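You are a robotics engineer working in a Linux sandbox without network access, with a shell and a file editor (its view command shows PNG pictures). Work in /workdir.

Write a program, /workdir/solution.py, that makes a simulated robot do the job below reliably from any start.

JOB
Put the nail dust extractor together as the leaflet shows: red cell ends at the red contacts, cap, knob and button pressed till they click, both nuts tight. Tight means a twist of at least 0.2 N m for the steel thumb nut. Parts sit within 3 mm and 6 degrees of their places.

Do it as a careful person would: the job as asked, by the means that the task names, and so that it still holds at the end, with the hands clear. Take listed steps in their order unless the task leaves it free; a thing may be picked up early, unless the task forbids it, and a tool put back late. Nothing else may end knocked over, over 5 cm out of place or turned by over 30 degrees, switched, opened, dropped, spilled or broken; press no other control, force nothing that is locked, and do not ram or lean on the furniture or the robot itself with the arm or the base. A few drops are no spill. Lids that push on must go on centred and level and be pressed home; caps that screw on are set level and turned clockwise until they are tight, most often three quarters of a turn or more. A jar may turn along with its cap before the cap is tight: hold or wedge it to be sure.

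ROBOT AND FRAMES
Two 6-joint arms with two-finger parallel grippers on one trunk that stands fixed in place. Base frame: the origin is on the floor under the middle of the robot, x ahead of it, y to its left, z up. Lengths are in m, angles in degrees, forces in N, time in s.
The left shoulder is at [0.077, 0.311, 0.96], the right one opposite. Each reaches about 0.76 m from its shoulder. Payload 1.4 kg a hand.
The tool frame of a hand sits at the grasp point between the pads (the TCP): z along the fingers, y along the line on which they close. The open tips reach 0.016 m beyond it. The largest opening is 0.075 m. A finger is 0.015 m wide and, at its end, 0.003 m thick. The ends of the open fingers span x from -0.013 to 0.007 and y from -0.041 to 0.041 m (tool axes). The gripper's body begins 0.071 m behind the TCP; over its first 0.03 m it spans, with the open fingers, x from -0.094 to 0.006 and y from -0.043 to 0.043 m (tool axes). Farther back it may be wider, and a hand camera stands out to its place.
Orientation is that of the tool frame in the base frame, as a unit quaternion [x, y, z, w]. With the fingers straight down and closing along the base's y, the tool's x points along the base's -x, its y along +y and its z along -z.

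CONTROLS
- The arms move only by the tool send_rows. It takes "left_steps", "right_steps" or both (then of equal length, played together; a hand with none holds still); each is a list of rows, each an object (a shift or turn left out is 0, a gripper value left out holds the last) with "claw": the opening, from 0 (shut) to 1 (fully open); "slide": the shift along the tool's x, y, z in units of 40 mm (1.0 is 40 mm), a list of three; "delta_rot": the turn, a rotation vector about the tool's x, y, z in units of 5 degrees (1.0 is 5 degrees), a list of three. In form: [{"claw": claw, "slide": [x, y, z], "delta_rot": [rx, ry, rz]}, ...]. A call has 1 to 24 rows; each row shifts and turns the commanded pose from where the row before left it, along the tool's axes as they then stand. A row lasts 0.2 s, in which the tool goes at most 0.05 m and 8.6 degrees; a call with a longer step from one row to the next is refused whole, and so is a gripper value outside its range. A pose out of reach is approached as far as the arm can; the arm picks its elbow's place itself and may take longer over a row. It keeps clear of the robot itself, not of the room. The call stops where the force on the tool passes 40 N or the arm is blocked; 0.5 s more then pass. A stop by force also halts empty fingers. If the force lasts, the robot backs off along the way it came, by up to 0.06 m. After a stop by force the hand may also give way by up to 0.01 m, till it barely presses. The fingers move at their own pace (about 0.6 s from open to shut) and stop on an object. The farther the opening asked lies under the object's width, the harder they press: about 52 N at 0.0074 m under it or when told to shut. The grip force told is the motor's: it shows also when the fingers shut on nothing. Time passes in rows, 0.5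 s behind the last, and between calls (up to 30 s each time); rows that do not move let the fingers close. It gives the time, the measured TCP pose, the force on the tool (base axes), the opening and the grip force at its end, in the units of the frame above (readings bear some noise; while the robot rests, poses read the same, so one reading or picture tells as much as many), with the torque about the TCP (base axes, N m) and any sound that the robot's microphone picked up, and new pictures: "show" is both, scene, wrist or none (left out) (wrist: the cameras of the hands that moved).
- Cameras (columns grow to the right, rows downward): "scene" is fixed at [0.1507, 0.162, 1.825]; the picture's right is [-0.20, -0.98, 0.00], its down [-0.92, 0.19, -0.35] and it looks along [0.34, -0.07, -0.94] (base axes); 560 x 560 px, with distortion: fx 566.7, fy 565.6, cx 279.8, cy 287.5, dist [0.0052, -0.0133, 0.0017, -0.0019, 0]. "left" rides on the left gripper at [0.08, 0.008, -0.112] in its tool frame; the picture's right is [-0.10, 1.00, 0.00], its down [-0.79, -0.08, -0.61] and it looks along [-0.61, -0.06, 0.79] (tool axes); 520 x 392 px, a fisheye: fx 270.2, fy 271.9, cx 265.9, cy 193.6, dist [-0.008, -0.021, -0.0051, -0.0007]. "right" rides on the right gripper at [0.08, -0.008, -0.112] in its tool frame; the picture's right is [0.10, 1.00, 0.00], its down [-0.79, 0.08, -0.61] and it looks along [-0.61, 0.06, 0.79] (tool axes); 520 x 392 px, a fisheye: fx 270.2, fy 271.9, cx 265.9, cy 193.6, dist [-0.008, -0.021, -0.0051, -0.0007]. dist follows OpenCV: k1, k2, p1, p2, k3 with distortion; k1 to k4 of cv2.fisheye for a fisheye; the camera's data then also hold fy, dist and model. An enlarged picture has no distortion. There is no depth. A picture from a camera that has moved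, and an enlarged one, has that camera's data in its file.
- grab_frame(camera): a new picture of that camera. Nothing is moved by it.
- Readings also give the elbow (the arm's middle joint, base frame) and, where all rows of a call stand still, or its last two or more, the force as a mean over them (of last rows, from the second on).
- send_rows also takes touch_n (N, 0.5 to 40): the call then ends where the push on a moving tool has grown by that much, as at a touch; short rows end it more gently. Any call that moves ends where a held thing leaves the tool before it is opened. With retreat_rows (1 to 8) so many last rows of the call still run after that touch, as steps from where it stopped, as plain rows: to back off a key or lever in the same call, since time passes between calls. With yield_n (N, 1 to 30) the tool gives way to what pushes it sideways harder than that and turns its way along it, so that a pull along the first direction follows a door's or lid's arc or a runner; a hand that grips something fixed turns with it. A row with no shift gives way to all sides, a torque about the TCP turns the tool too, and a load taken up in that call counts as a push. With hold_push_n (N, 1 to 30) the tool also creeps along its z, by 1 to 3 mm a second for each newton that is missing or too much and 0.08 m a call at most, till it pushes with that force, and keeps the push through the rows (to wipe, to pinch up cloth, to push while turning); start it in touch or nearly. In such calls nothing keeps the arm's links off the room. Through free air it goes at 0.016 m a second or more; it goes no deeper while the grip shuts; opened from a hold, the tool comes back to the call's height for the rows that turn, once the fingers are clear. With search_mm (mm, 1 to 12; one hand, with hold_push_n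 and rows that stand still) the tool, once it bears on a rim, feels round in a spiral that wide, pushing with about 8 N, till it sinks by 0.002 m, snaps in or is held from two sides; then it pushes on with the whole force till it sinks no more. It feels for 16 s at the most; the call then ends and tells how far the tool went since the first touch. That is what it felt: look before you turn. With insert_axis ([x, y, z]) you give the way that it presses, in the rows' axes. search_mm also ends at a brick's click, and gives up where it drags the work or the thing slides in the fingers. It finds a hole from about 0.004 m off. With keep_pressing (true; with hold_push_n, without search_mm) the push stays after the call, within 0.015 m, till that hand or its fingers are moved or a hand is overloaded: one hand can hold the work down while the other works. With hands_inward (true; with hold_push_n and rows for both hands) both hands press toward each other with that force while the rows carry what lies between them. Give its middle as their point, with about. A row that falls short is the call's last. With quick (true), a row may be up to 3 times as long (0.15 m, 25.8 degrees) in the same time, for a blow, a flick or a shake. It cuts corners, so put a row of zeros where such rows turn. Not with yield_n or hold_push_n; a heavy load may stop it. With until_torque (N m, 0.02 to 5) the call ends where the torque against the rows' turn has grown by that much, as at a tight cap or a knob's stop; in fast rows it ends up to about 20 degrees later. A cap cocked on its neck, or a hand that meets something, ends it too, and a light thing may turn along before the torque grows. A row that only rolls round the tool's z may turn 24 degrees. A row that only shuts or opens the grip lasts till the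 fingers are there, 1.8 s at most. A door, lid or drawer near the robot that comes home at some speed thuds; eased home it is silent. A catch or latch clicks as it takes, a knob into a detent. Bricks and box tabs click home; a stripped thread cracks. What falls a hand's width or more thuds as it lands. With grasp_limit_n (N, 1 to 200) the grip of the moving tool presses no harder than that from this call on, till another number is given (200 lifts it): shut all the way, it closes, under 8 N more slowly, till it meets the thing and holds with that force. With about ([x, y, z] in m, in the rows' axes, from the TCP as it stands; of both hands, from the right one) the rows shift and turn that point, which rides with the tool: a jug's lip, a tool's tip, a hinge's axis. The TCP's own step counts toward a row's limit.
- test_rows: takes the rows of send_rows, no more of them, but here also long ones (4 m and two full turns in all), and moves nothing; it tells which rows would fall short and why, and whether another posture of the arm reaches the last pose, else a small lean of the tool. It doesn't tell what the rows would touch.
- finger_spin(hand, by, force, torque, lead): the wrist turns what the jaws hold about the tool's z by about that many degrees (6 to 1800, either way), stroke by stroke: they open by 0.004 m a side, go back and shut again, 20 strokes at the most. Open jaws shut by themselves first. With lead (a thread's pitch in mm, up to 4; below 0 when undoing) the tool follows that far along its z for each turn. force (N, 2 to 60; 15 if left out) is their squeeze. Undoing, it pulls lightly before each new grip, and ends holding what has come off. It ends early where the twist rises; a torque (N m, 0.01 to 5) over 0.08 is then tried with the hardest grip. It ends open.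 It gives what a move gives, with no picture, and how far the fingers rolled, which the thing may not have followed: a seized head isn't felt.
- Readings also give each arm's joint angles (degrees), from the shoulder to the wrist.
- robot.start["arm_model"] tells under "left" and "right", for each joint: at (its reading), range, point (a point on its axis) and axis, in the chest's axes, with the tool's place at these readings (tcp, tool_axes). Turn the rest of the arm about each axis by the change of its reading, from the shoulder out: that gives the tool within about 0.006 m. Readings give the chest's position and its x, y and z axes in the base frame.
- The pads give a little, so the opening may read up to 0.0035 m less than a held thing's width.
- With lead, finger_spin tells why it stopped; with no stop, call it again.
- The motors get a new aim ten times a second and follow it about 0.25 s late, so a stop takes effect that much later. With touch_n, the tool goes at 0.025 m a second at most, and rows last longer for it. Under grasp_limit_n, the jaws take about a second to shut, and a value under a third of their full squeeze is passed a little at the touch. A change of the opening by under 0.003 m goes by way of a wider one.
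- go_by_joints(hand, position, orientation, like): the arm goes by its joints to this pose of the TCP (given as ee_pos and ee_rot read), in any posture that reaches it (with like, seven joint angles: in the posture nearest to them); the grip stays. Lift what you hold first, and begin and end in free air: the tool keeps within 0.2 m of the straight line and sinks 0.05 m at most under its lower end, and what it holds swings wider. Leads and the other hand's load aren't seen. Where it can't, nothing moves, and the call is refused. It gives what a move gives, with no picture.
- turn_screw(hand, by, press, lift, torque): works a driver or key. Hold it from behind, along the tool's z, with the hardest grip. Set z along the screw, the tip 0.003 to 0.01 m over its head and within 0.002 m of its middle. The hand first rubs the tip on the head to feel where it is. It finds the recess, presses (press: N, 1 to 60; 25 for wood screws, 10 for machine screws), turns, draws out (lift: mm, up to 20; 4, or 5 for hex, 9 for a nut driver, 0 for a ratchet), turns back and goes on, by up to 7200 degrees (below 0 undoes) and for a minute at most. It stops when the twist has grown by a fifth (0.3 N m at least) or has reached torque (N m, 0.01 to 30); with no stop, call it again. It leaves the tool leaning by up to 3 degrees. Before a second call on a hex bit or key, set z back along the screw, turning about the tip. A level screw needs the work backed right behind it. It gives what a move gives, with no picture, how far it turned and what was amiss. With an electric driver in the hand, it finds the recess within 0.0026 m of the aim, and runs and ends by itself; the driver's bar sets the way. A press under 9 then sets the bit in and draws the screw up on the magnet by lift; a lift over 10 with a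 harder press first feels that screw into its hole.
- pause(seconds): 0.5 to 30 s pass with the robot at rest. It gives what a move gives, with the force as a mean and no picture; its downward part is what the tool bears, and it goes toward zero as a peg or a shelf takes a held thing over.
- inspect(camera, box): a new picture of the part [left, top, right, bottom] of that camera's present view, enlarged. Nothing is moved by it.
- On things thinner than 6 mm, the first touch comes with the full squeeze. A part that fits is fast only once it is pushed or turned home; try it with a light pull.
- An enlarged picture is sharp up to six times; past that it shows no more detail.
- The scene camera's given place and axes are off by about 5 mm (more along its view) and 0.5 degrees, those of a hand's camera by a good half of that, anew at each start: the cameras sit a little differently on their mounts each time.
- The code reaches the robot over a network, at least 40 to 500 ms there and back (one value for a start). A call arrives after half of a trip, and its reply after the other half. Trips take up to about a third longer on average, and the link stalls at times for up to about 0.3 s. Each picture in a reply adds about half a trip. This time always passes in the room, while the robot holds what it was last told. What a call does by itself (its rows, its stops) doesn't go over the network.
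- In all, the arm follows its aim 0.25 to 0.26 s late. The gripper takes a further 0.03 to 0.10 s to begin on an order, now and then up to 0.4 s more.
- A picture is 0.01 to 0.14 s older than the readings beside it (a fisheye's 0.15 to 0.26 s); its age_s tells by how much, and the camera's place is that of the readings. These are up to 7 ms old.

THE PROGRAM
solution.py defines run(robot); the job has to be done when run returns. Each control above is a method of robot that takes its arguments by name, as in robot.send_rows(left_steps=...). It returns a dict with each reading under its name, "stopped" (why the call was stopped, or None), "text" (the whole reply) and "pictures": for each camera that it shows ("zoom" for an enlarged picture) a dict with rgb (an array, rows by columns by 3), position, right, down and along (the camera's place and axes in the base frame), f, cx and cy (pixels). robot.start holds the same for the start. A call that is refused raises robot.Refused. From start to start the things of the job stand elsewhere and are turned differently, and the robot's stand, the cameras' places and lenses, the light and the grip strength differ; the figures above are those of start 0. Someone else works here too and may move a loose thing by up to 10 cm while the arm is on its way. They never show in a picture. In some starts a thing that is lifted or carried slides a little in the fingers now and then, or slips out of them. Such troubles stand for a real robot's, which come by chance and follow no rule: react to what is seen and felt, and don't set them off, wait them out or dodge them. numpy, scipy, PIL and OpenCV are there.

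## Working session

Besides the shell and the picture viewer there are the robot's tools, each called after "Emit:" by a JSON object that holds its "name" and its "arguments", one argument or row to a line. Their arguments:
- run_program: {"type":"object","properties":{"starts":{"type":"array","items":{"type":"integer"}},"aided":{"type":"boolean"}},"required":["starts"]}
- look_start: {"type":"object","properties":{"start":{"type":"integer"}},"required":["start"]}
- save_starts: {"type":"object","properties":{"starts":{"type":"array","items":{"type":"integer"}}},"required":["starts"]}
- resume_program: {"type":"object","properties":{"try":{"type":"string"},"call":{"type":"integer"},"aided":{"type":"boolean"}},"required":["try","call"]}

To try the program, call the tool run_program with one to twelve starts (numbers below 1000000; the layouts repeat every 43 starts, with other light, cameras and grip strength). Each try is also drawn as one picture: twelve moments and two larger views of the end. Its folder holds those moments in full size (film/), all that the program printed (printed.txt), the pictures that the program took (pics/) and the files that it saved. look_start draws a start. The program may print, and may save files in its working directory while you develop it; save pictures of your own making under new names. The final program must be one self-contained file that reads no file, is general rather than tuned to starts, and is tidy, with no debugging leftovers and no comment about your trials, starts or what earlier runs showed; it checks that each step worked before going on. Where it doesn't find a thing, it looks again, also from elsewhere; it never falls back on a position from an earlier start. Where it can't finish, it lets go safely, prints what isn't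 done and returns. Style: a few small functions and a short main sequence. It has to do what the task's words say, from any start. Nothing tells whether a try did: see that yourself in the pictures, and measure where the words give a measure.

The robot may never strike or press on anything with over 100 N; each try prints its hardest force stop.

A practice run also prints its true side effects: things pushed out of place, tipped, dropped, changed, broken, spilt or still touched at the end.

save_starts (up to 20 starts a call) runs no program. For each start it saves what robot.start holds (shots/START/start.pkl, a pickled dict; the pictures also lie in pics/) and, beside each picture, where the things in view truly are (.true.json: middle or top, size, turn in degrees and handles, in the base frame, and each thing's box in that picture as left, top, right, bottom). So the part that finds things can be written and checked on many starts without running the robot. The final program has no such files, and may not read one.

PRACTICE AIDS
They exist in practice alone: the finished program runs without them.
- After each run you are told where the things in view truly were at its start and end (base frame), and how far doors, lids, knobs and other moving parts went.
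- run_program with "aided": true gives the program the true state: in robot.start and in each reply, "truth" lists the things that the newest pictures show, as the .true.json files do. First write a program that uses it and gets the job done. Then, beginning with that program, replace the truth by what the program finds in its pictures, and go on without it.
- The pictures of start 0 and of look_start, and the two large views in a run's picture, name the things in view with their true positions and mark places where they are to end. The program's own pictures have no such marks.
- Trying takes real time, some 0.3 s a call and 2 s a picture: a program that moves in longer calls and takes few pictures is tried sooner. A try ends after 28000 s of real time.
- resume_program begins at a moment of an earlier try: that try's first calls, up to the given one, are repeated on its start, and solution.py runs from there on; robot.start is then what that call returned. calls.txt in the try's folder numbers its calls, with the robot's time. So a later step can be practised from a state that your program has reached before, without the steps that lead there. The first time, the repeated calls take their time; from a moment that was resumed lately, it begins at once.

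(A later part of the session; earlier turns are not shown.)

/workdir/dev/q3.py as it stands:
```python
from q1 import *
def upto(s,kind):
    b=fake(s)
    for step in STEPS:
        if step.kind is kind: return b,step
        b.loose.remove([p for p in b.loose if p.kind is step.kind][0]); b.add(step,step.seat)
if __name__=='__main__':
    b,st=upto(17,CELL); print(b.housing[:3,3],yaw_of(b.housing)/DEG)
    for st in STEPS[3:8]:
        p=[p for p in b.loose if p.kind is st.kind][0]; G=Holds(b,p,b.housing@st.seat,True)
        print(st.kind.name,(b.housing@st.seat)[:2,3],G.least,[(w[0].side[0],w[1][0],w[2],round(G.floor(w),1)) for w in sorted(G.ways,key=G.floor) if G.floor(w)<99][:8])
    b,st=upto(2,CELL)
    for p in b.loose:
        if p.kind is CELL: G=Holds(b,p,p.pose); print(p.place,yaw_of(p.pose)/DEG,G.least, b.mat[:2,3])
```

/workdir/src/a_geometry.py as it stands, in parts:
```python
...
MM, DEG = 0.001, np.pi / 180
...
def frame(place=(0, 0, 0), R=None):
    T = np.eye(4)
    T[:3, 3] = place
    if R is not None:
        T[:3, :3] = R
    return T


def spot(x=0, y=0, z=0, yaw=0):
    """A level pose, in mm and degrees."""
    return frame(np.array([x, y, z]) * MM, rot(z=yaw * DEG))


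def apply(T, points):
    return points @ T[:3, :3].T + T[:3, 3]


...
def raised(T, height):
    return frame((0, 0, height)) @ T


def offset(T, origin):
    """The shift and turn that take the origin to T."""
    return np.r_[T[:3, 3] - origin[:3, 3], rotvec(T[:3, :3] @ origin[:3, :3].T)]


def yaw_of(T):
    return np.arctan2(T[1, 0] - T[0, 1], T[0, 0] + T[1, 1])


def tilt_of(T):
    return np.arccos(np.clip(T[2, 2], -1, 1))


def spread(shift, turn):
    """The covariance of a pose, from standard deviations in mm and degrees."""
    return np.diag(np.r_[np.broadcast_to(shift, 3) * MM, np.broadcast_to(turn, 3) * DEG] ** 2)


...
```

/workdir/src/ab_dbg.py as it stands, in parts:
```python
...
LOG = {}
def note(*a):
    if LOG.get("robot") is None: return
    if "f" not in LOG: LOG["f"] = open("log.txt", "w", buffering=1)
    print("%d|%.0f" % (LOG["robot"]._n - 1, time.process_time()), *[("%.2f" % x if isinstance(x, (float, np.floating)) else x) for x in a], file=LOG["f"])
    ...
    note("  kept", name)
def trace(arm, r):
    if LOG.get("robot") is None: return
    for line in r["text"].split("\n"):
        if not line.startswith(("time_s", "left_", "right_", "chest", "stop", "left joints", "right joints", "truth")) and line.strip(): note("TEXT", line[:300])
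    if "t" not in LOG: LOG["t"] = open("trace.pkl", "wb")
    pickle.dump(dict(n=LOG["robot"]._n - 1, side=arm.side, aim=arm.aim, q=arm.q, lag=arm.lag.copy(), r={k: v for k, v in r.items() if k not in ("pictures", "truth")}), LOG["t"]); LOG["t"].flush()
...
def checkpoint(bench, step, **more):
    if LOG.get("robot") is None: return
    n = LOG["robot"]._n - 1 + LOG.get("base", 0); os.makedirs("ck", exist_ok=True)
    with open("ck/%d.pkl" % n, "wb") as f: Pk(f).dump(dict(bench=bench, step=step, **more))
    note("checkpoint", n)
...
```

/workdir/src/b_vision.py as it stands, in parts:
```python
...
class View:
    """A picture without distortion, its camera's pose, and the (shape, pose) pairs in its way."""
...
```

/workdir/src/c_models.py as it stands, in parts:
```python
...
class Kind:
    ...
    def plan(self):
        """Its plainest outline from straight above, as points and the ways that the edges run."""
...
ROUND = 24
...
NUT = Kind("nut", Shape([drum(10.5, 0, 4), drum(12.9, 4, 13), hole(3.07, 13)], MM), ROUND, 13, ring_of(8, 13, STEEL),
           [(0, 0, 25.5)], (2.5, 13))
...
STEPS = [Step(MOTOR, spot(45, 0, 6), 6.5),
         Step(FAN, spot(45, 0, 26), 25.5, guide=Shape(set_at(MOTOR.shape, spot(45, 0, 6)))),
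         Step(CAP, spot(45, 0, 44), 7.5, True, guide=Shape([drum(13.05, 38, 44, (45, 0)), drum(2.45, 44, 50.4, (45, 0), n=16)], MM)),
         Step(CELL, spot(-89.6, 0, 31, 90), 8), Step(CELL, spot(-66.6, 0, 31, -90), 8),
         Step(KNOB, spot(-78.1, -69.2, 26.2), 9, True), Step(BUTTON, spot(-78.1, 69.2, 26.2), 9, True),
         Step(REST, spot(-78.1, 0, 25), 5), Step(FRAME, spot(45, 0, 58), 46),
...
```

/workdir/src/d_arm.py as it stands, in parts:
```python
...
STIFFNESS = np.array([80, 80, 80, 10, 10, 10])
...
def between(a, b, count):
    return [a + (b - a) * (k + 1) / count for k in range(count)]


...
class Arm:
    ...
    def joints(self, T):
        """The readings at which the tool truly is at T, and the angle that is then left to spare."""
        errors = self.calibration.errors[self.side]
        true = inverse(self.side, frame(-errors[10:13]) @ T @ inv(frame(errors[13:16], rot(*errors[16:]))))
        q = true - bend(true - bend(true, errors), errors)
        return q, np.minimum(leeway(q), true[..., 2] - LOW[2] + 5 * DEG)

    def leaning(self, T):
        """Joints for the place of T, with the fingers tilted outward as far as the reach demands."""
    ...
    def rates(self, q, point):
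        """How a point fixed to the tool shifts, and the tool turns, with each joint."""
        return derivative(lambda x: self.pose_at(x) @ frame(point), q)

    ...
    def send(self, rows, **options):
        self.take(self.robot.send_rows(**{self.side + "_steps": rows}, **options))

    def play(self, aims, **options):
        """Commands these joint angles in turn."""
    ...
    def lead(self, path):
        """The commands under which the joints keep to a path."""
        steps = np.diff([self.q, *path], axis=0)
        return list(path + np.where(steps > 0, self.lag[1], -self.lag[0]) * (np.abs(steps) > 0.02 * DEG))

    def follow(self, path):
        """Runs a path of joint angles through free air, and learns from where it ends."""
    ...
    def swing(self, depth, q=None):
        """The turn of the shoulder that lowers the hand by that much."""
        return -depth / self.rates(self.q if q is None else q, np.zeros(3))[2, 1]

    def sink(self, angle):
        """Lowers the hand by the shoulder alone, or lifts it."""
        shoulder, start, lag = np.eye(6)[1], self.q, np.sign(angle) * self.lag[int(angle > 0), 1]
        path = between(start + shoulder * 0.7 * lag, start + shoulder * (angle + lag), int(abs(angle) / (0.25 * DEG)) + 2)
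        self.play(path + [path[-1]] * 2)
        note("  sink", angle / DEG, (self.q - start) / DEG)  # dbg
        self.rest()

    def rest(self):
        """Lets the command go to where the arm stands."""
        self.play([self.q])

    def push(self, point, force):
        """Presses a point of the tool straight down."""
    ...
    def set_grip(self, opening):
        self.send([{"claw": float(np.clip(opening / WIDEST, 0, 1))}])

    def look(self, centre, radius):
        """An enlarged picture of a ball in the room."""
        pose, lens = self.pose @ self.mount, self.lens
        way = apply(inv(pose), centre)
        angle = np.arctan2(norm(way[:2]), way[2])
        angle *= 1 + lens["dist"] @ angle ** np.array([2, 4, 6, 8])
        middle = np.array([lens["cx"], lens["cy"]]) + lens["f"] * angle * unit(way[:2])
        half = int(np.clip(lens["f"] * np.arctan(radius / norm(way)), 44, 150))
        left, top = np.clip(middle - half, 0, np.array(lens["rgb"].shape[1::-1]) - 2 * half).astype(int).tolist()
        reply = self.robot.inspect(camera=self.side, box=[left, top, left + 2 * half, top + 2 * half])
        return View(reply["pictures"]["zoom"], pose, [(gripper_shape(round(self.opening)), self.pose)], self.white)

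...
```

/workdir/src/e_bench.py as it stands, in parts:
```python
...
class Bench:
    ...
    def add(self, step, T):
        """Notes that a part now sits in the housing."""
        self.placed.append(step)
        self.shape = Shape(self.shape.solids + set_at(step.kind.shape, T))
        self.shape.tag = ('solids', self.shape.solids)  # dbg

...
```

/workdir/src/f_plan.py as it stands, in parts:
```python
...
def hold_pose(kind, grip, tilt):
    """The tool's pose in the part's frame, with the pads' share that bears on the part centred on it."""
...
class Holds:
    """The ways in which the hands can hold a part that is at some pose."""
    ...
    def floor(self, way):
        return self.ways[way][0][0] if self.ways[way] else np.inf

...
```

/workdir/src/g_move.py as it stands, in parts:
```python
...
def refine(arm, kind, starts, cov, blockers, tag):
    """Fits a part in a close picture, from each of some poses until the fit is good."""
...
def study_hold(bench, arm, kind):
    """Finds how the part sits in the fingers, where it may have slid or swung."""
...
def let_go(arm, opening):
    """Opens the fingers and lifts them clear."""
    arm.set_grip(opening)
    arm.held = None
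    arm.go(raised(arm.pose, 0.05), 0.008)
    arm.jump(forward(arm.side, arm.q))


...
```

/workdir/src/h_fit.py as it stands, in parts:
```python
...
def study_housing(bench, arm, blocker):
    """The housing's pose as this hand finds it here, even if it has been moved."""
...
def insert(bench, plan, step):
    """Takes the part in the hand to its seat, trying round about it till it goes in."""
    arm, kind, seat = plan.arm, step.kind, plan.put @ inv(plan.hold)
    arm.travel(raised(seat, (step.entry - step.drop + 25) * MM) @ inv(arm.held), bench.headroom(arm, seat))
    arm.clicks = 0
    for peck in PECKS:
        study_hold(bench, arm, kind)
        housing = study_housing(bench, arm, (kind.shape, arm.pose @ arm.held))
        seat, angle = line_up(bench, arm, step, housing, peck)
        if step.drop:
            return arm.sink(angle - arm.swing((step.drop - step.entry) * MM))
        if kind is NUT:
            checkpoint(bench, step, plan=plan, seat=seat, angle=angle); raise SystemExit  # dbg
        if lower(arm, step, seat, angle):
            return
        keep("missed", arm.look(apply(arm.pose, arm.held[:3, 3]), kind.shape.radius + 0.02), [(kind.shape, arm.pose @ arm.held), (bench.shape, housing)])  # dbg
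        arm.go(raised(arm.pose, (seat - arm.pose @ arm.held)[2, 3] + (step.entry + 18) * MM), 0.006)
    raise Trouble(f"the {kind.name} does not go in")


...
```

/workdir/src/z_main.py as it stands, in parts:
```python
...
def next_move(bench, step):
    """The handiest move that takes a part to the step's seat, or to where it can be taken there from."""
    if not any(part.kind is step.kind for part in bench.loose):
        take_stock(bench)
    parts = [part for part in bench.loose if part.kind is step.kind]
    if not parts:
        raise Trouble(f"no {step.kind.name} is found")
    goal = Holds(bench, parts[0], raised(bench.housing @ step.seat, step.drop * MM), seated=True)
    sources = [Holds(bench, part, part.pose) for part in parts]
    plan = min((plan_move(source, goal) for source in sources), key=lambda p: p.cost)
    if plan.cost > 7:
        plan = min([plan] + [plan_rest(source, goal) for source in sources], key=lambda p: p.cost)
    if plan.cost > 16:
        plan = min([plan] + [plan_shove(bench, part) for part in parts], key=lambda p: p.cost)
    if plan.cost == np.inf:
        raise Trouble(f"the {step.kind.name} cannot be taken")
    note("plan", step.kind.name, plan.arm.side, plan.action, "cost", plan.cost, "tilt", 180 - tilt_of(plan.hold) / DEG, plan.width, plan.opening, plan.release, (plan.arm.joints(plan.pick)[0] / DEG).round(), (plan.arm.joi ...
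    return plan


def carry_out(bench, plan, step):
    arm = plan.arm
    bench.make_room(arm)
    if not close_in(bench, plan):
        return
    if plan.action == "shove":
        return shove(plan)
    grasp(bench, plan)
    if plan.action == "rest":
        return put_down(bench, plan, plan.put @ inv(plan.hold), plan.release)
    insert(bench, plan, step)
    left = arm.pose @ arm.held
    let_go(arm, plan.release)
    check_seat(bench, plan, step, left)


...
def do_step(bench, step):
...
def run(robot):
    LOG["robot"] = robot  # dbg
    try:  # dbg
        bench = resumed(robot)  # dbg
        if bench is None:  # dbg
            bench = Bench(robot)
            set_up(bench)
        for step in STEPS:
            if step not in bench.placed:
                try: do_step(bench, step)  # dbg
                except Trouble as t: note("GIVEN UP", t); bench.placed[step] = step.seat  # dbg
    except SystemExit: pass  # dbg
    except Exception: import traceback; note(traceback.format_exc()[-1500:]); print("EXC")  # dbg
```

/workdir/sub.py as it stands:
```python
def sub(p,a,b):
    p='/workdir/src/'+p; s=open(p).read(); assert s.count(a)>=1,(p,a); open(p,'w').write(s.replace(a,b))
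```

```bash
cd /workdir; cat > src/i_nut.py <<'E'
# ---------------------------------------------------------------- the nuts

class Strokes(Holds):
    """The holds on a nut from which the hand can turn it clockwise."""

    def runs(self, way):
        """The options for a way to hold it, each with the degrees through which the hand can turn from there."""
        options, hold = list(self.options(way)), hold_pose(self.kind, *way[1:])
        limit = min([cost for cost, _, _ in options], default=0) + 2.5
        turns = {round(yaw_of(inv(self.pose) @ option[1] @ inv(hold)) / DEG / 15) % ROUND: option
                 for option in options if option[0] < limit}
        for turn, option in turns.items():
            yield option, 15 * next(k for k in range(ROUND) if k == 12 or (turn - k - 1) % ROUND not in turns)

    def best(self, way):
        if way not in self.known:
            self.known[way] = min(((cost + 120 / span, T, opening) for (cost, T, opening), span in self.runs(way) if span),
                                  key=lambda option: option[0], default=(np.inf, None, None))
        return self.known[way]

    def longest(self, arm):
        """The tool's pose at the start of the best stroke, and its angle."""
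        runs = [(span - 20 * cost - abs(way[2]) / 3, T, span) for way in self.ways if way[0] is arm and self.floor(way) < 6
                for (cost, T, _), span in self.runs(way)]
        return max(runs, key=lambda run: run[0])[1:]


def arc(arm, start, centre, angle, pace):
    """Joint angles that turn the tool about an upright axis for as long as it can follow, by pace degrees a row."""
    path = []
    for yaw in between(0, angle, int(abs(angle) / pace) + 1):
        q, spare = arm.joints(frame(centre) @ spot(yaw=yaw) @ frame(-centre) @ start)
        if spare < 2 * DEG:
            break
        path.append(q)
    return path


def twist(arm, angle, press, pace=7.5):
    """Turns the nut in the fingers clockwise; True if it resists."""
    point = arm.held[:3, 3]
    path = arc(arm, arm.pose, apply(arm.pose, point), -angle, pace)
    aims = [aim - press * arm.rates(q, point)[2] / STIFFNESS for aim, q in zip(arm.lead(path), path)]
    before, moment = arm.pose @ arm.held, arm.reading[arm.side + "_moment"]  # dbg
    try:
        arm.play(aims + aims[-1:], until_torque=0.25)
    except Trouble:
        pass
    note("  twist", angle, len(path), offset(arm.pose @ arm.held, before) * U, "lag", (path[-1] - arm.q) / DEG, "M", moment, arm.reading[arm.side + "_moment"], "F", arm.reading[arm.side + "_contact_force"], arm.opening)  # dbg
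    tight = bool(arm.halted)
    arm.rest()
    return tight


def screw_on(bench, plan, step, seat, angle):
    arm, kind = plan.arm, NUT
    S = int(os.getcwd().split("start")[-1])
    arm.sink(angle + arm.swing(3.5 * MM))
    note("   at", offset(arm.pose @ arm.held, seat) * U)
    arm.push(arm.held[:3, 3], 5)
    note("   at", offset(arm.pose @ arm.held, seat) * U)
    study_hold(bench, arm, kind)
    note("   at", offset(arm.pose @ arm.held, seat) * U)
    strokes = Strokes(bench, plan.part, bench.housing @ step.seat, seated=True)
    way = (arm, NUT.grips[0], round(180 - tilt_of(plan.hold) / DEG) * int(np.sign(plan.hold[2, 0] + 1e-9)))
    first = max([span for way in strokes.ways if way[0] is arm and np.allclose(hold_pose(NUT, *way[1:]), plan.hold)
                 for (_, T, _), span in strokes.runs(way) if np.allclose(T, plan.put, atol=0.05)], default=45)
    start, span = strokes.longest(arm)
    hold = inv(bench.housing @ step.seat) @ start
    note("strokes", first, span, 180 - tilt_of(start) / DEG)
    arm.send([{"claw": 0}], grasp_limit_n=15)
    twist(arm, first, 4)
    note("   at", offset(arm.pose @ arm.held, seat) * U)
    height, stops = (arm.pose @ arm.held - seat)[2, 3], 0
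    for stroke in range(30):
        nut = arm.pose @ arm.held
        arm.set_grip(46)
        arm.held = None
        goal = raised(bench.housing @ step.seat, height) @ hold
        back = offset(goal, arm.pose)[5] / DEG % 360
        arm.follow(arc(arm, arm.pose, nut[:3, 3], back if back < 300 else back - 360, 8)[:-2] + [arm.leaning(goal)] * 2)
        housing = study_housing(bench, arm, (kind.shape, nut))
        seat = housing @ step.seat
        seen = refine(arm, kind, [raised(seat, height + dz * MM) for dz in (0, -3, 3, -6)], spread([1.5, 1.5, 3], 2), [(bench.shape, housing)], "nut")
        height = (seen.pose - seat)[2, 3] if seen.support > 0.35 else height
        note("stroke", stroke, "height", height / MM, offset(seen.pose, seat) * U, "hand", offset(arm.pose, raised(seat, height) @ hold) * U)
        if stops >= 3:
            break
        nut = raised(seat, height)
        arm.held = inv(arm.pose) @ nut
        arm.set_grip(0)
        arm.held[1, 3] = 0
        note("closed", arm.opening, arm.reading[arm.side + "_grasp_force"], arm.reading[arm.side + "_contact_force"])
        if arm.opening < 18:
            raise SystemExit
        if stops:
            arm.send([{"claw": 0}], grasp_limit_n=(15, 15, 25)[stops])
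            for k in range(6):
                before = arm.pose
                aims = arm.lead(arc(arm, arm.pose, apply(arm.pose, arm.held[:3, 3]), -(1 + k), 1))
                arm.play(aims + aims[-1:] * 2)
                note("  probe", k + 1, offset(arm.pose, before) * U, "lag", (arm.aim - arm.q) / DEG, "M", arm.reading[arm.side + "_moment"], "F", arm.reading[arm.side + "_contact_force"], arm.opening)
            arm.rest()
            stops += 1
        else:
            stops += twist(arm, span, 3 if stroke < 3 or S % 2 else 0)
    arm.send([{"claw": 46 / 75}], grasp_limit_n=200)
    let_go(arm, 46)
    bench.add(step, step.seat)
E
python - <<'E'
from sub import sub
sub('h_fit.py','''            checkpoint(bench, step, plan=plan, seat=seat, angle=angle); raise SystemExit  # dbg
''','''            checkpoint(bench, step, plan=plan, seat=seat, angle=angle)  # dbg
            return screw_on(bench, plan, step, seat, angle)
''')
sub('z_main.py','''    goal = Holds(bench, parts[0], raised''','''    goal = (Strokes if step.kind is NUT else Holds)(bench, parts[0], raised''')
sub('z_main.py','''    insert(bench, plan, step)
''','''    insert(bench, plan, step)
    if step.kind is NUT:
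        return
''')
sub('z_main.py','''            if step not in bench.placed:
                try: do_step(bench, step)  # dbg
                except Trouble as t: note("GIVEN UP", t); bench.placed[step] = step.seat  # dbg
''','''            if step not in bench.placed and wanted(step):
                try: do_step(bench, step)  # dbg
                except Trouble as t: note("GIVEN UP", t); break  # dbg
        note("DONE")  # dbg
''')
sub('d_arm.py','''        return View(reply["pictures"]["zoom"], pose,''','''        tell(reply)  # dbg
        return View(reply["pictures"]["zoom"], pose,''')
s=open('/workdir/src/ab_dbg.py').read()
s=s.replace('''def trace(arm, r):
    if LOG.get("robot") is None: return
''','''T0 = time.time()
CFG = eval(open("/workdir/cfg.py").read())
def start_number(): return int(os.getcwd().split("start")[-1])
def wanted(step):
    names = CFG.get(start_number())
    return names is None or step.kind.name in names
def tell(r):
    for t in r.get("truth") or []:
        key = (t["name"], tuple(t["centre"]), t["yaw"], t["tilt"])
        if key not in LOG.setdefault("told", set()):
            LOG["told"].add(key); note("TRUTH", *key, {k: v for k, v in t.items() if k not in ("name", "centre", "yaw", "tilt", "size", "box", "foot_top_z")} or "")
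def trace(arm, r):
    if LOG.get("robot") is None: return
    if time.time() - T0 > 60 * CFG["minutes"]: note("GIVEN UP wall clock", r["time_s"]); raise SystemExit
''')
open('/workdir/src/ab_dbg.py','w').write(s)
E
cat > cfg.py <<'E'
{"minutes": 32,
 **{s: ("frame", "grille", "washer", "nut") for s in (10, 9, 7, 0)},
 **{s: ("motor", "fan", "cap", "cell", "knob", "button", "wrist rest") for s in (1, 3, 6)},
 **{s: ("frame", "filter", "grille", "washer") for s in (8, 11, 18)}}
E
python build.py; cat > dev/q4.py <<'E'
from q3 import *
for s in map(int,sys.argv[1:]):
    b,st=upto(s,NUT)
    for st in STEPS[-2:]:
        t0=time.process_time(); pl=next_move(b,st); t1=time.process_time()
        S=Strokes(b,pl.part,b.housing@st.seat,True); T,span=S.longest(pl.arm)
        first = max([span for way in S.ways if way[0] is pl.arm and np.allclose(hold_pose(NUT, *way[1:]), pl.hold) for (_, T, _), span in S.runs(way) if np.allclose(T, pl.put, atol=0.05)], default=-1)
        print(s,pl.action,pl.arm.side,'cost %.1f tilt %.0f'%(pl.cost,180-tilt_of(pl.put)/DEG),'first',first,'span',span,'tilt %.0f'%(180-tilt_of(T)/DEG),len(arc(pl.arm,T,(b.housing@st.seat)[:3,3],-span,7.5)),'%.0fs %.0fs'%(t1-t0,time.process_time()-t1))
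E
cd dev; (python q4.py 10 9 7 & python q4.py 0 12 3; wait) 2>&1 | tail -20
```

```text
1792 lines
0 seat left cost 4.4 tilt 35 first 60 span 105 tilt 45 15 4s 1s
0 seat right cost 4.7 tilt 40 first 60 span 75 tilt 45 11 2s 1s
12 seat left cost 3.1 tilt 30 first 75 span 120 tilt 45 17 2s 2s
12 seat left cost 4.8 tilt 40 first 60 span 75 tilt 45 11 2s 1s
3 seat right cost 4.9 tilt 40 first 60 span 75 tilt 45 11 3s 1s
3 seat right cost 2.6 tilt 25 first 75 span 120 tilt 35 17 3s 3s
10 seat left cost 1.2 tilt 15 first 135 span 180 tilt 0 25 5s 10s
10 seat right cost 0.9 tilt 5 first 150 span 180 tilt 0 25 10s 7s
9 seat left cost 1.6 tilt 20 first 135 span 180 tilt 5 25 3s 6s
9 seat right cost 1.0 tilt 5 first 150 span 180 tilt 0 25 9s 6s
7 seat left cost 1.7 tilt 20 first 120 span 180 tilt 10 25 2s 4s
7 seat right cost 2.0 tilt 20 first 90 span 135 tilt 40 19 4s 3s
```

Emit:
{"name": "run_program", "arguments": {
  "starts": [10,9,7,0,1,3,6,8,11,18],
  "aided": true
}}

```text
start 10: the program ran to its end; ended at 66 s after 35 calls; force stops 0; side effects: none; picture: runs/015_start10/film.png
truly, at the start (base frame, m): extractor housing middle [0.363, 0.02, 0.798], turned -90.0 degrees; fan motor middle [0.357, 0.362, 0.769], turned 24.0 degrees; fan wheel middle [0.202, 0.306, 0.754], turned 100.0 degrees; battery cell middle [0.306, -0.264, 0.753], turned -118.0 degrees; battery cell middle [0.264, -0.2, 0.753], turned -86.0 degrees; wrist rest middle [0.218, -0.35, 0.765], turned -57.0 degrees; filter frame middle [0.426, 0.233, 0.756], turned -90.0 degrees; pleated filter middle [0.457, 0.451, 0.752], turned 35.0 degrees; pleated filter middle [0.372, -0.33, 0.754], turned -91.0 degrees; copper grille middle [0.426, -0.193, 0.758], turned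 -90.0 degrees; rubber washer middle [0.25, 0.496, 0.744], turned -75.0 degrees; rubber washer middle [0.352, 0.496, 0.744], turned -109.0 degrees; yellow fan cap middle [0.329, 0.227, 0.752], turned 11.0 degrees; speed knob middle [0.282, 0.142, 0.754], turned -14.0 degrees; power button middle [0.184, 0.118, 0.747], turned 177.0 degrees; steel thumb nut middle [0.321, -0.148, 0.752], turned 152.0 degrees
truly, at the end (base frame, m): extractor housing middle [0.363, 0.02, 0.798], turned -90.0 degrees; fan motor middle [0.357, 0.362, 0.769], turned 24.0 degrees; fan wheel middle [0.202, 0.306, 0.754], turned 100.0 degrees; battery cell middle [0.306, -0.264, 0.753], turned -118.0 degrees; battery cell middle [0.264, -0.2, 0.753], turned -86.0 degrees; wrist rest middle [0.218, -0.35, 0.765], turned -57.0 degrees; filter frame middle [0.426, 0.233, 0.756], turned -90.0 degrees; pleated filter middle [0.457, 0.451, 0.752], turned 35.0 degrees; pleated filter middle [0.372, -0.33, 0.754], turned -91.0 degrees; copper grille middle [0.426, -0.193, 0.758], turned -90.0 degrees; rubber washer middle [0.25, 0.496, 0.744], turned -75.0 degrees; rubber washer middle [0.352, 0.496, 0.744], turned -109.0 degrees; yellow fan cap middle [0.329, 0.227, 0.752], turned 11.0 degrees; speed knob middle [0.282, 0.142, 0.754], turned -14.0 degrees; power button middle [0.184, 0.118, 0.747], turned 177.0 degrees; steel thumb nut middle [0.321, -0.148, 0.752], turned 152.0 degrees
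EXC

start 9: the program ran to its end; ended at 70 s after 35 calls; force stops 0; side effects: none; picture: runs/015_start9/film.png
truly, at the start (base frame, m): extractor housing middle [0.413, -0.03, 0.798], turned -90.0 degrees; fan motor middle [0.387, 0.449, 0.763], turned 22.0 degrees; fan wheel middle [0.318, 0.301, 0.755], turned -90.0 degrees; battery cell middle [0.35, -0.245, 0.753], turned -90.0 degrees; battery cell middle [0.301, -0.28, 0.753], turned -158.0 degrees; wrist rest middle [0.306, -0.499, 0.761], turned 7.0 degrees; filter frame middle [0.476, 0.183, 0.756], turned -90.0 degrees; pleated filter middle [0.503, 0.362, 0.754], turned -42.0 degrees; pleated filter middle [0.51, -0.403, 0.754], turned 174.0 degrees; copper grille middle [0.476, -0.243, 0.758], turned -90.0 degrees; rubber washer middle [0.259, -0.206, 0.75], turned -65.0 degrees; rubber washer middle [0.285, 0.134, 0.75], turned -91.0 degrees; yellow fan cap middle [0.368, 0.138, 0.752], turned 90.0 degrees; speed knob middle [0.345, 0.089, 0.754], turned 106.0 degrees; power button middle [0.298, 0.215, 0.753], turned -24.0 degrees; steel thumb nut middle [0.35, -0.165, 0.752], turned 90.0 degrees
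truly, at the end (base frame, m): extractor housing middle [0.413, -0.03, 0.798], turned -90.0 degrees; fan motor middle [0.387, 0.449, 0.763], turned 22.0 degrees; fan wheel middle [0.318, 0.301, 0.755], turned -90.0 degrees; battery cell middle [0.35, -0.245, 0.753], turned -90.0 degrees; battery cell middle [0.301, -0.28, 0.753], turned -158.0 degrees; wrist rest middle [0.306, -0.499, 0.761], turned 7.0 degrees; filter frame middle [0.476, 0.183, 0.756], turned -90.0 degrees; pleated filter middle [0.503, 0.362, 0.754], turned -42.0 degrees; pleated filter middle [0.51, -0.403, 0.754], turned 174.0 degrees; copper grille middle [0.476, -0.243, 0.758], turned -90.0 degrees; rubber washer middle [0.259, -0.206, 0.75], turned -65.0 degrees; rubber washer middle [0.285, 0.134, 0.75], turned -91.0 degrees; yellow fan cap middle [0.368, 0.138, 0.752], turned 90.0 degrees; speed knob middle [0.345, 0.089, 0.754], turned 106.0 degrees; power button middle [0.298, 0.215, 0.753], turned -24.0 degrees; steel thumb nut middle [0.35, -0.165, 0.752], turned 90.0 degrees
EXC

start 7: the program ran to its end; ended at 54 s after 28 calls; force stops 0; side effects: none; picture: runs/015_start7/film.png
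truly, at the start (base frame, m): extractor housing middle [0.469, 0.033, 0.798], turned -90.0 degrees; fan motor middle [0.291, 0.006, 0.766], turned 8.0 degrees; fan wheel middle [0.366, 0.393, 0.755], turned -156.0 degrees; battery cell middle [0.406, -0.182, 0.753], turned -90.0 degrees; battery cell middle [0.349, -0.182, 0.753], turned -90.0 degrees; wrist rest middle [0.307, -0.264, 0.766], turned 178.0 degrees; filter frame middle [0.532, 0.246, 0.756], turned -90.0 degrees; pleated filter middle [0.58, 0.456, 0.748], turned -87.0 degrees; pleated filter middle [0.488, -0.368, 0.753], turned 123.0 degrees; copper grille middle [0.546, -0.196, 0.758], turned -87.0 degrees; rubber washer middle [0.273, 0.067, 0.744], turned -4.0 degrees; rubber washer middle [0.282, -0.068, 0.744], turned -154.0 degrees; yellow fan cap middle [0.424, 0.201, 0.752], turned 90.0 degrees; speed knob middle [0.379, 0.201, 0.754], turned 90.0 degrees; power button middle [0.324, 0.238, 0.753], turned -170.0 degrees; steel thumb nut middle [0.406, -0.123, 0.752], turned 147.0 degrees
truly, at the end (base frame, m): extractor housing middle [0.469, 0.033, 0.798], turned -90.0 degrees; fan motor middle [0.291, 0.006, 0.766], turned 8.0 degrees; fan wheel middle [0.366, 0.393, 0.755], turned -156.0 degrees; battery cell middle [0.406, -0.182, 0.753], turned -90.0 degrees; battery cell middle [0.349, -0.182, 0.753], turned -90.0 degrees; wrist rest middle [0.307, -0.264, 0.766], turned 178.0 degrees; filter frame middle [0.532, 0.246, 0.756], turned -90.0 degrees; pleated filter middle [0.58, 0.456, 0.748], turned -87.0 degrees; pleated filter middle [0.488, -0.368, 0.753], turned 123.0 degrees; copper grille middle [0.546, -0.196, 0.758], turned -87.0 degrees; rubber washer middle [0.273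, 0.067, 0.744], turned -4.0 degrees; rubber washer middle [0.282, -0.068, 0.744], turned -154.0 degrees; yellow fan cap middle [0.424, 0.201, 0.752], turned 90.0 degrees; speed knob middle [0.379, 0.201, 0.754], turned 90.0 degrees; power button middle [0.324, 0.238, 0.753], turned -170.0 degrees; steel thumb nut middle [0.406, -0.123, 0.752], turned 147.0 degrees
EXC

start 0: the program ran to its end; ended at 54 s after 29 calls; force stops 0; side effects: none; picture: runs/015_start0/film.png
truly, at the start (base frame, m): extractor housing middle [0.563, 0.02, 0.798], turned -90.0 degrees; fan motor middle [0.507, 0.464, 0.763], turned 16.0 degrees; fan wheel middle [0.481, 0.273, 0.755], turned -85.0 degrees; battery cell middle [0.5, -0.195, 0.753], turned -90.0 degrees; battery cell middle [0.392, -0.144, 0.75], turned -42.0 degrees; wrist rest middle [0.409, -0.317, 0.767], turned 50.0 degrees; filter frame middle [0.626, 0.233, 0.756], turned -90.0 degrees; pleated filter middle [0.651, 0.393, 0.754], turned -178.0 degrees; pleated filter middle [0.668, -0.342, 0.754], turned -66.0 degrees; copper grille middle [0.625, -0.178, 0.758], turned -13.0 degrees; rubber washer middle [0.367, 0.261, 0.744], turned -148.0 degrees; rubber washer middle [0.378, 0.003, 0.744], turned -142.0 degrees; yellow fan cap middle [0.518, 0.188, 0.752], turned 90.0 degrees; speed knob middle [0.451, 0.182, 0.754], turned -73.0 degrees; power button middle [0.394, 0.216, 0.747], turned 108.0 degrees; steel thumb nut middle [0.5, -0.115, 0.752], turned 90.0 degrees
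truly, at the end (base frame, m): extractor housing middle [0.563, 0.02, 0.798], turned -90.0 degrees; fan motor middle [0.507, 0.464, 0.763], turned 16.0 degrees; fan wheel middle [0.481, 0.273, 0.755], turned -85.0 degrees; battery cell middle [0.5, -0.195, 0.753], turned -90.0 degrees; battery cell middle [0.392, -0.144, 0.75], turned -42.0 degrees; wrist rest middle [0.409, -0.317, 0.767], turned 50.0 degrees; filter frame middle [0.626, 0.233, 0.756], turned -90.0 degrees; pleated filter middle [0.651, 0.393, 0.754], turned -178.0 degrees; pleated filter middle [0.668, -0.342, 0.754], turned -66.0 degrees; copper grille middle [0.625, -0.178, 0.758], turned -13.0 degrees; rubber washer middle [0.367, 0.261, 0.744], turned -148.0 degrees; rubber washer middle [0.378, 0.003, 0.744], turned -142.0 degrees; yellow fan cap middle [0.518, 0.188, 0.752], turned 90.0 degrees; speed knob middle [0.451, 0.182, 0.754], turned -73.0 degrees; power button middle [0.394, 0.216, 0.747], turned 108.0 degrees; steel thumb nut middle [0.5, -0.115, 0.752], turned 90.0 degrees
EXC

start 1: the program ran to its end; ended at 61 s after 35 calls; force stops 0; side effects: none; picture: runs/015_start1/film.png
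truly, at the start (base frame, m): extractor housing middle [0.473, -0.018, 0.798], turned -89.0 degrees; fan motor middle [0.341, 0.217, 0.769], turned -79.0 degrees; fan wheel middle [0.372, 0.311, 0.755], turned -89.0 degrees; battery cell middle [0.396, -0.28, 0.753], turned 94.0 degrees; battery cell middle [0.309, -0.199, 0.751], turned -175.0 degrees; wrist rest middle [0.354, -0.432, 0.765], turned 77.0 degrees; filter frame middle [0.532, 0.196, 0.756], turned -89.0 degrees; pleated filter middle [0.601, 0.37, 0.754], turned 82.0 degrees; pleated filter middle [0.644, -0.394, 0.752], turned -85.0 degrees; copper grille middle [0.539, -0.23, 0.758], turned -89.0 degrees; rubber washer middle [0.546, 0.308, 0.75], turned 22.0 degrees; rubber washer middle [0.448, 0.335, 0.75], turned -68.0 degrees; yellow fan cap middle [0.423, 0.169, 0.752], turned 179.0 degrees; speed knob middle [0.38, 0.148, 0.754], turned 91.0 degrees; power button middle [0.252, 0.202, 0.747], turned -13.0 degrees; steel thumb nut middle [0.436, -0.139, 0.752], turned 34.0 degrees
truly, at the end (base frame, m): extractor housing middle [0.473, -0.018, 0.798], turned -89.0 degrees; fan motor middle [0.341, 0.217, 0.769], turned -79.0 degrees; fan wheel middle [0.372, 0.311, 0.755], turned -89.0 degrees; battery cell middle [0.396, -0.28, 0.753], turned 94.0 degrees; battery cell middle [0.309, -0.199, 0.751], turned -175.0 degrees; wrist rest middle [0.354, -0.432, 0.765], turned 77.0 degrees; filter frame middle [0.532, 0.196, 0.756], turned -89.0 degrees; pleated filter middle [0.601, 0.37, 0.754], turned 82.0 degrees; pleated filter middle [0.644, -0.394, 0.752], turned -85.0 degrees; copper grille middle [0.539, -0.23, 0.758], turned -89.0 degrees; rubber washer middle [0.546, 0.308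, 0.75], turned 22.0 degrees; rubber washer middle [0.448, 0.335, 0.75], turned -68.0 degrees; yellow fan cap middle [0.423, 0.169, 0.752], turned 179.0 degrees; speed knob middle [0.38, 0.148, 0.754], turned 91.0 degrees; power button middle [0.252, 0.202, 0.747], turned -13.0 degrees; steel thumb nut middle [0.436, -0.139, 0.752], turned 34.0 degrees
EXC

start 3: the program ran to its end; ended at 66 s after 29 calls; force stops 0; side effects: none; picture: runs/015_start3/film.png
truly, at the start (base frame, m): extractor housing middle [0.53, -0.058, 0.798], turned -90.0 degrees; fan motor middle [0.607, 0.462, 0.763], turned 122.0 degrees; fan wheel middle [0.37, 0.339, 0.754], turned 152.0 degrees; battery cell middle [0.515, -0.256, 0.753], turned 91.0 degrees; battery cell middle [0.307, -0.318, 0.747], turned -72.0 degrees; wrist rest middle [0.421, -0.478, 0.765], turned 26.0 degrees; filter frame middle [0.593, 0.155, 0.756], turned -90.0 degrees; pleated filter middle [0.596, 0.298, 0.754], turned -90.0 degrees; pleated filter middle [0.627, -0.485, 0.752], turned -171.0 degrees; copper grille middle [0.593, -0.271, 0.758], turned -90.0 degrees; rubber washer middle [0.401, -0.178, 0.75], turned -92.0 degrees; rubber washer middle [0.434, -0.24, 0.75], turned 58.0 degrees; yellow fan cap middle [0.455, 0.149, 0.752], turned -13.0 degrees; speed knob middle [0.44, 0.11, 0.754], turned 90.0 degrees; power button middle [0.345, 0.194, 0.747], turned -171.0 degrees; steel thumb nut middle [0.467, -0.193, 0.752], turned 90.0 degrees
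truly, at the end (base frame, m): extractor housing middle [0.53, -0.058, 0.798], turned -90.0 degrees; fan motor middle [0.607, 0.462, 0.763], turned 122.0 degrees; fan wheel middle [0.37, 0.339, 0.754], turned 152.0 degrees; battery cell middle [0.515, -0.256, 0.753], turned 91.0 degrees; battery cell middle [0.307, -0.318, 0.747], turned -72.0 degrees; wrist rest middle [0.421, -0.478, 0.765], turned 26.0 degrees; filter frame middle [0.593, 0.155, 0.756], turned -90.0 degrees; pleated filter middle [0.596, 0.298, 0.754], turned -90.0 degrees; pleated filter middle [0.627, -0.485, 0.752], turned -171.0 degrees; copper grille middle [0.593, -0.271, 0.758], turned -90.0 degrees; rubber washer middle [0.401, -0.178, 0.75], turned -92.0 degrees; rubber washer middle [0.434, -0.24, 0.75], turned 58.0 degrees; yellow fan cap middle [0.455, 0.149, 0.752], turned -13.0 degrees; speed knob middle [0.44, 0.11, 0.754], turned 90.0 degrees; power button middle [0.345, 0.194, 0.747], turned -171.0 degrees; steel thumb nut middle [0.467, -0.193, 0.752], turned 90.0 degrees
EXC

start 6: the program ran to its end; ended at 64 s after 35 calls; force stops 0; side effects: none; picture: runs/015_start6/film.png
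truly, at the start (base frame, m): extractor housing middle [0.463, 0.07, 0.798], turned -90.0 degrees; fan motor middle [0.283, 0.07, 0.766], turned -25.0 degrees; fan wheel middle [0.369, 0.49, 0.75], turned 7.0 degrees; battery cell middle [0.414, -0.196, 0.753], turned 16.0 degrees; battery cell middle [0.27, -0.108, 0.747], turned 139.0 degrees; wrist rest middle [0.343, -0.297, 0.767], turned -64.0 degrees; filter frame middle [0.526, 0.283, 0.756], turned -90.0 degrees; pleated filter middle [0.572, 0.498, 0.752], turned 133.0 degrees; pleated filter middle [0.513, -0.326, 0.753], turned 42.0 degrees; copper grille middle [0.526, -0.143, 0.758], turned -90.0 degrees; rubber washer middle [0.342, 0.309, 0.75], turned -84.0 degrees; rubber washer middle [0.405, 0.33, 0.75], turned 124.0 degrees; yellow fan cap middle [0.388, 0.204, 0.752], turned -179.0 degrees; speed knob middle [0.37, 0.258, 0.754], turned 44.0 degrees; power button middle [0.279, 0.165, 0.747], turned -173.0 degrees; steel thumb nut middle [0.423, -0.067, 0.752], turned 180.0 degrees
truly, at the end (base frame, m): extractor housing middle [0.463, 0.07, 0.798], turned -90.0 degrees; fan motor middle [0.283, 0.07, 0.766], turned -25.0 degrees; fan wheel middle [0.369, 0.49, 0.75], turned 7.0 degrees; battery cell middle [0.414, -0.196, 0.753], turned 16.0 degrees; battery cell middle [0.27, -0.108, 0.747], turned 139.0 degrees; wrist rest middle [0.343, -0.297, 0.767], turned -64.0 degrees; filter frame middle [0.526, 0.283, 0.756], turned -90.0 degrees; pleated filter middle [0.572, 0.498, 0.752], turned 133.0 degrees; pleated filter middle [0.513, -0.326, 0.753], turned 42.0 degrees; copper grille middle [0.526, -0.143, 0.758], turned -90.0 degrees; rubber washer middle [0.342, 0.309, 0.75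], turned -84.0 degrees; rubber washer middle [0.405, 0.33, 0.75], turned 124.0 degrees; yellow fan cap middle [0.388, 0.204, 0.752], turned -179.0 degrees; speed knob middle [0.37, 0.258, 0.754], turned 44.0 degrees; power button middle [0.279, 0.165, 0.747], turned -173.0 degrees; steel thumb nut middle [0.423, -0.067, 0.752], turned 180.0 degrees
EXC

start 8: the program ran to its end; ended at 63 s after 28 calls; force stops 0; side effects: none; picture: runs/015_start8/film.png
truly, at the start (base frame, m): extractor housing middle [0.463, 0.07, 0.798], turned -90.0 degrees; fan motor middle [0.281, 0.15, 0.766], turned -120.0 degrees; fan wheel middle [0.364, 0.44, 0.755], turned -168.0 degrees; battery cell middle [0.407, -0.194, 0.753], turned 72.0 degrees; battery cell middle [0.31, -0.125, 0.753], turned -33.0 degrees; wrist rest middle [0.368, -0.288, 0.767], turned -21.0 degrees; filter frame middle [0.526, 0.283, 0.756], turned -90.0 degrees; pleated filter middle [0.588, 0.468, 0.753], turned -168.0 degrees; pleated filter middle [0.559, -0.314, 0.754], turned -74.0 degrees; copper grille middle [0.549, -0.149, 0.758], turned -91.0 degrees; rubber washer middle [0.423, 0.324, 0.75], turned 44.0 degrees; rubber washer middle [0.267, -0.017, 0.744], turned -4.0 degrees; yellow fan cap middle [0.418, 0.238, 0.752], turned 90.0 degrees; speed knob middle [0.373, 0.238, 0.754], turned 90.0 degrees; power button middle [0.296, 0.239, 0.747], turned 30.0 degrees; steel thumb nut middle [0.349, -0.043, 0.752], turned -11.0 degrees
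truly, at the end (base frame, m): extractor housing middle [0.463, 0.07, 0.798], turned -90.0 degrees; fan motor middle [0.281, 0.15, 0.766], turned -120.0 degrees; fan wheel middle [0.364, 0.44, 0.755], turned -168.0 degrees; battery cell middle [0.407, -0.194, 0.753], turned 72.0 degrees; battery cell middle [0.31, -0.125, 0.753], turned -33.0 degrees; wrist rest middle [0.368, -0.288, 0.767], turned -21.0 degrees; filter frame middle [0.526, 0.283, 0.756], turned -90.0 degrees; pleated filter middle [0.588, 0.468, 0.753], turned -168.0 degrees; pleated filter middle [0.559, -0.314, 0.754], turned -74.0 degrees; copper grille middle [0.549, -0.149, 0.758], turned -91.0 degrees; rubber washer middle [0.423, 0.324, 0.75], turned 44.0 degrees; rubber washer middle [0.267, -0.017, 0.744], turned -4.0 degrees; yellow fan cap middle [0.418, 0.238, 0.752], turned 90.0 degrees; speed knob middle [0.373, 0.238, 0.754], turned 90.0 degrees; power button middle [0.296, 0.239, 0.747], turned 30.0 degrees; steel thumb nut middle [0.349, -0.043, 0.752], turned -11.0 degrees
EXC

start 11: the program ran to its end; ended at 52 s after 28 calls; force stops 0; side effects: none; picture: runs/015_start11/film.png
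truly, at the start (base frame, m): extractor housing middle [0.367, 0.07, 0.798], turned -92.0 degrees; fan motor middle [0.456, 0.54, 0.763], turned 80.0 degrees; fan wheel middle [0.335, 0.426, 0.755], turned -156.0 degrees; battery cell middle [0.4, -0.145, 0.753], turned -90.0 degrees; battery cell middle [0.274, -0.152, 0.747], turned 6.0 degrees; wrist rest middle [0.366, -0.358, 0.764], turned -153.0 degrees; filter frame middle [0.526, 0.283, 0.756], turned -90.0 degrees; pleated filter middle [0.576, 0.496, 0.752], turned -30.0 degrees; pleated filter middle [0.557, -0.352, 0.751], turned 80.0 degrees; copper grille middle [0.526, -0.143, 0.758], turned -90.0 degrees; rubber washer middle [0.279, 0.319, 0.744], turned 22.0 degrees; rubber washer middle [0.276, -0.098, 0.744], turned 173.0 degrees; yellow fan cap middle [0.416, 0.273, 0.752], turned 32.0 degrees; speed knob middle [0.366, 0.243, 0.754], turned -126.0 degrees; power button middle [0.333, 0.327, 0.753], turned -67.0 degrees; steel thumb nut middle [0.4, -0.065, 0.752], turned 90.0 degrees
truly, at the end (base frame, m): extractor housing middle [0.367, 0.07, 0.798], turned -92.0 degrees; fan motor middle [0.456, 0.54, 0.763], turned 80.0 degrees; fan wheel middle [0.335, 0.426, 0.755], turned -156.0 degrees; battery cell middle [0.4, -0.145, 0.753], turned -90.0 degrees; battery cell middle [0.274, -0.152, 0.747], turned 6.0 degrees; wrist rest middle [0.366, -0.358, 0.764], turned -153.0 degrees; filter frame middle [0.526, 0.283, 0.756], turned -90.0 degrees; pleated filter middle [0.576, 0.496, 0.752], turned -30.0 degrees; pleated filter middle [0.557, -0.352, 0.751], turned 80.0 degrees; copper grille middle [0.526, -0.143, 0.758], turned -90.0 degrees; rubber washer middle [0.279, 0.319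, 0.744], turned 22.0 degrees; rubber washer middle [0.276, -0.098, 0.744], turned 173.0 degrees; yellow fan cap middle [0.416, 0.273, 0.752], turned 32.0 degrees; speed knob middle [0.366, 0.243, 0.754], turned -126.0 degrees; power button middle [0.333, 0.327, 0.753], turned -67.0 degrees; steel thumb nut middle [0.4, -0.065, 0.752], turned 90.0 degrees
EXC

start 18: the program ran to its end; ended at 61 s after 30 calls; force stops 0; side effects: none; picture: runs/015_start18/film.png
truly, at the start (base frame, m): extractor housing middle [0.429, -0.072, 0.798], turned -90.0 degrees; fan motor middle [0.302, 0.172, 0.769], turned 54.0 degrees; fan wheel middle [0.29, 0.298, 0.755], turned -90.0 degrees; battery cell middle [0.365, -0.286, 0.753], turned -90.0 degrees; battery cell middle [0.23, -0.227, 0.747], turned 45.0 degrees; wrist rest middle [0.299, -0.375, 0.767], turned -6.0 degrees; filter frame middle [0.493, 0.141, 0.756], turned -90.0 degrees; pleated filter middle [0.445, 0.327, 0.753], turned 174.0 degrees; pleated filter middle [0.503, -0.512, 0.751], turned -36.0 degrees; copper grille middle [0.491, -0.285, 0.758], turned -90.0 degrees; rubber washer middle [0.242, 0.132, 0.744], turned 22.0 degrees; rubber washer middle [0.395, 0.051, 0.75], turned 76.0 degrees; yellow fan cap middle [0.385, 0.097, 0.752], turned 90.0 degrees; speed knob middle [0.316, 0.104, 0.754], turned -95.0 degrees; power button middle [0.251, 0.037, 0.747], turned -8.0 degrees; steel thumb nut middle [0.361, -0.227, 0.752], turned 160.0 degrees
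truly, at the end (base frame, m): extractor housing middle [0.429, -0.072, 0.798], turned -90.0 degrees; fan motor middle [0.302, 0.172, 0.769], turned 54.0 degrees; fan wheel middle [0.29, 0.298, 0.755], turned -90.0 degrees; battery cell middle [0.365, -0.286, 0.753], turned -90.0 degrees; battery cell middle [0.23, -0.227, 0.747], turned 45.0 degrees; wrist rest middle [0.299, -0.375, 0.767], turned -6.0 degrees; filter frame middle [0.493, 0.141, 0.756], turned -90.0 degrees; pleated filter middle [0.445, 0.327, 0.753], turned 174.0 degrees; pleated filter middle [0.503, -0.512, 0.751], turned -36.0 degrees; copper grille middle [0.491, -0.285, 0.758], turned -90.0 degrees; rubber washer middle [0.242, 0.132, 0.744], turned 22.0 degrees; rubber washer middle [0.395, 0.051, 0.75], turned 76.0 degrees; yellow fan cap middle [0.385, 0.097, 0.752], turned 90.0 degrees; speed knob middle [0.316, 0.104, 0.754], turned -95.0 degrees; power button middle [0.251, 0.037, 0.747], turned -8.0 degrees; steel thumb nut middle [0.361, -0.227, 0.752], turned 160.0 degrees
EXC
```

```bash
cd /workdir; for s in 10 7 0; do tail -5 runs/015_start$s/log.txt | cut -c1-200; done; grep -n "Trouble\|Error" runs/015_start*/log.txt | cut -c1-160
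```

```text
  File "solution.py", line 199, in checkpoint
    with open("ck/%d.pkl" % n, "wb") as f: Pk(f).dump(dict(bench=bench, step=step, **more))
                                           ~~~~~~~~~~^^^^^^^^^^^^^^^^^^^^^^^^^^^^^^^^^^^^^^
_pickle.PicklingError: Can't pickle <class '<run_path>.Shape'>: import of module '<run_path>' failed

  File "solution.py", line 199, in checkpoint
    with open("ck/%d.pkl" % n, "wb") as f: Pk(f).dump(dict(bench=bench, step=step, **more))
                                           ~~~~~~~~~~^^^^^^^^^^^^^^^^^^^^^^^^^^^^^^^^^^^^^^
_pickle.PicklingError: Can't pickle <class '<run_path>.Shape'>: import of module '<run_path>' failed

  File "solution.py", line 199, in checkpoint
    with open("ck/%d.pkl" % n, "wb") as f: Pk(f).dump(dict(bench=bench, step=step, **more))
                                           ~~~~~~~~~~^^^^^^^^^^^^^^^^^^^^^^^^^^^^^^^^^^^^^^
_pickle.PicklingError: Can't pickle <class '<run_path>.Shape'>: import of module '<run_path>' failed

runs/015_start0/log.txt:63:_pickle.PicklingError: Can't pickle <class '<run_path>.Shape'>: import of module '<run_path>' failed
runs/015_start1/log.txt:67:_pickle.PicklingError: Can't pickle <class '<run_path>.Shape'>: import of module '<run_path>' failed
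runs/015_start10/log.txt:68:_pickle.PicklingError: Can't pickle <class '<run_path>.Shape'>: import of module '<run_path>' failed
runs/015_start11/log.txt:63:_pickle.PicklingError: Can't pickle <class '<run_path>.Shape'>: import of module '<run_path>' failed
runs/015_start18/log.txt:63:_pickle.PicklingError: Can't pickle <class '<run_path>.Shape'>: import of module '<run_path>' failed
runs/015_start3/log.txt:63:_pickle.PicklingError: Can't pickle <class '<run_path>.Shape'>: import of module '<run_path>' failed
runs/015_start6/log.txt:67:_pickle.PicklingError: Can't pickle <class '<run_path>.Shape'>: import of module '<run_path>' failed
runs/015_start7/log.txt:63:_pickle.PicklingError: Can't pickle <class '<run_path>.Shape'>: import of module '<run_path>' failed
runs/015_start8/log.txt:63:_pickle.PicklingError: Can't pickle <class '<run_path>.Shape'>: import of module '<run_path>' failed
runs/015_start9/log.txt:67:_pickle.PicklingError: Can't pickle <class '<run_path>.Shape'>: import of module '<run_path>' failed
```

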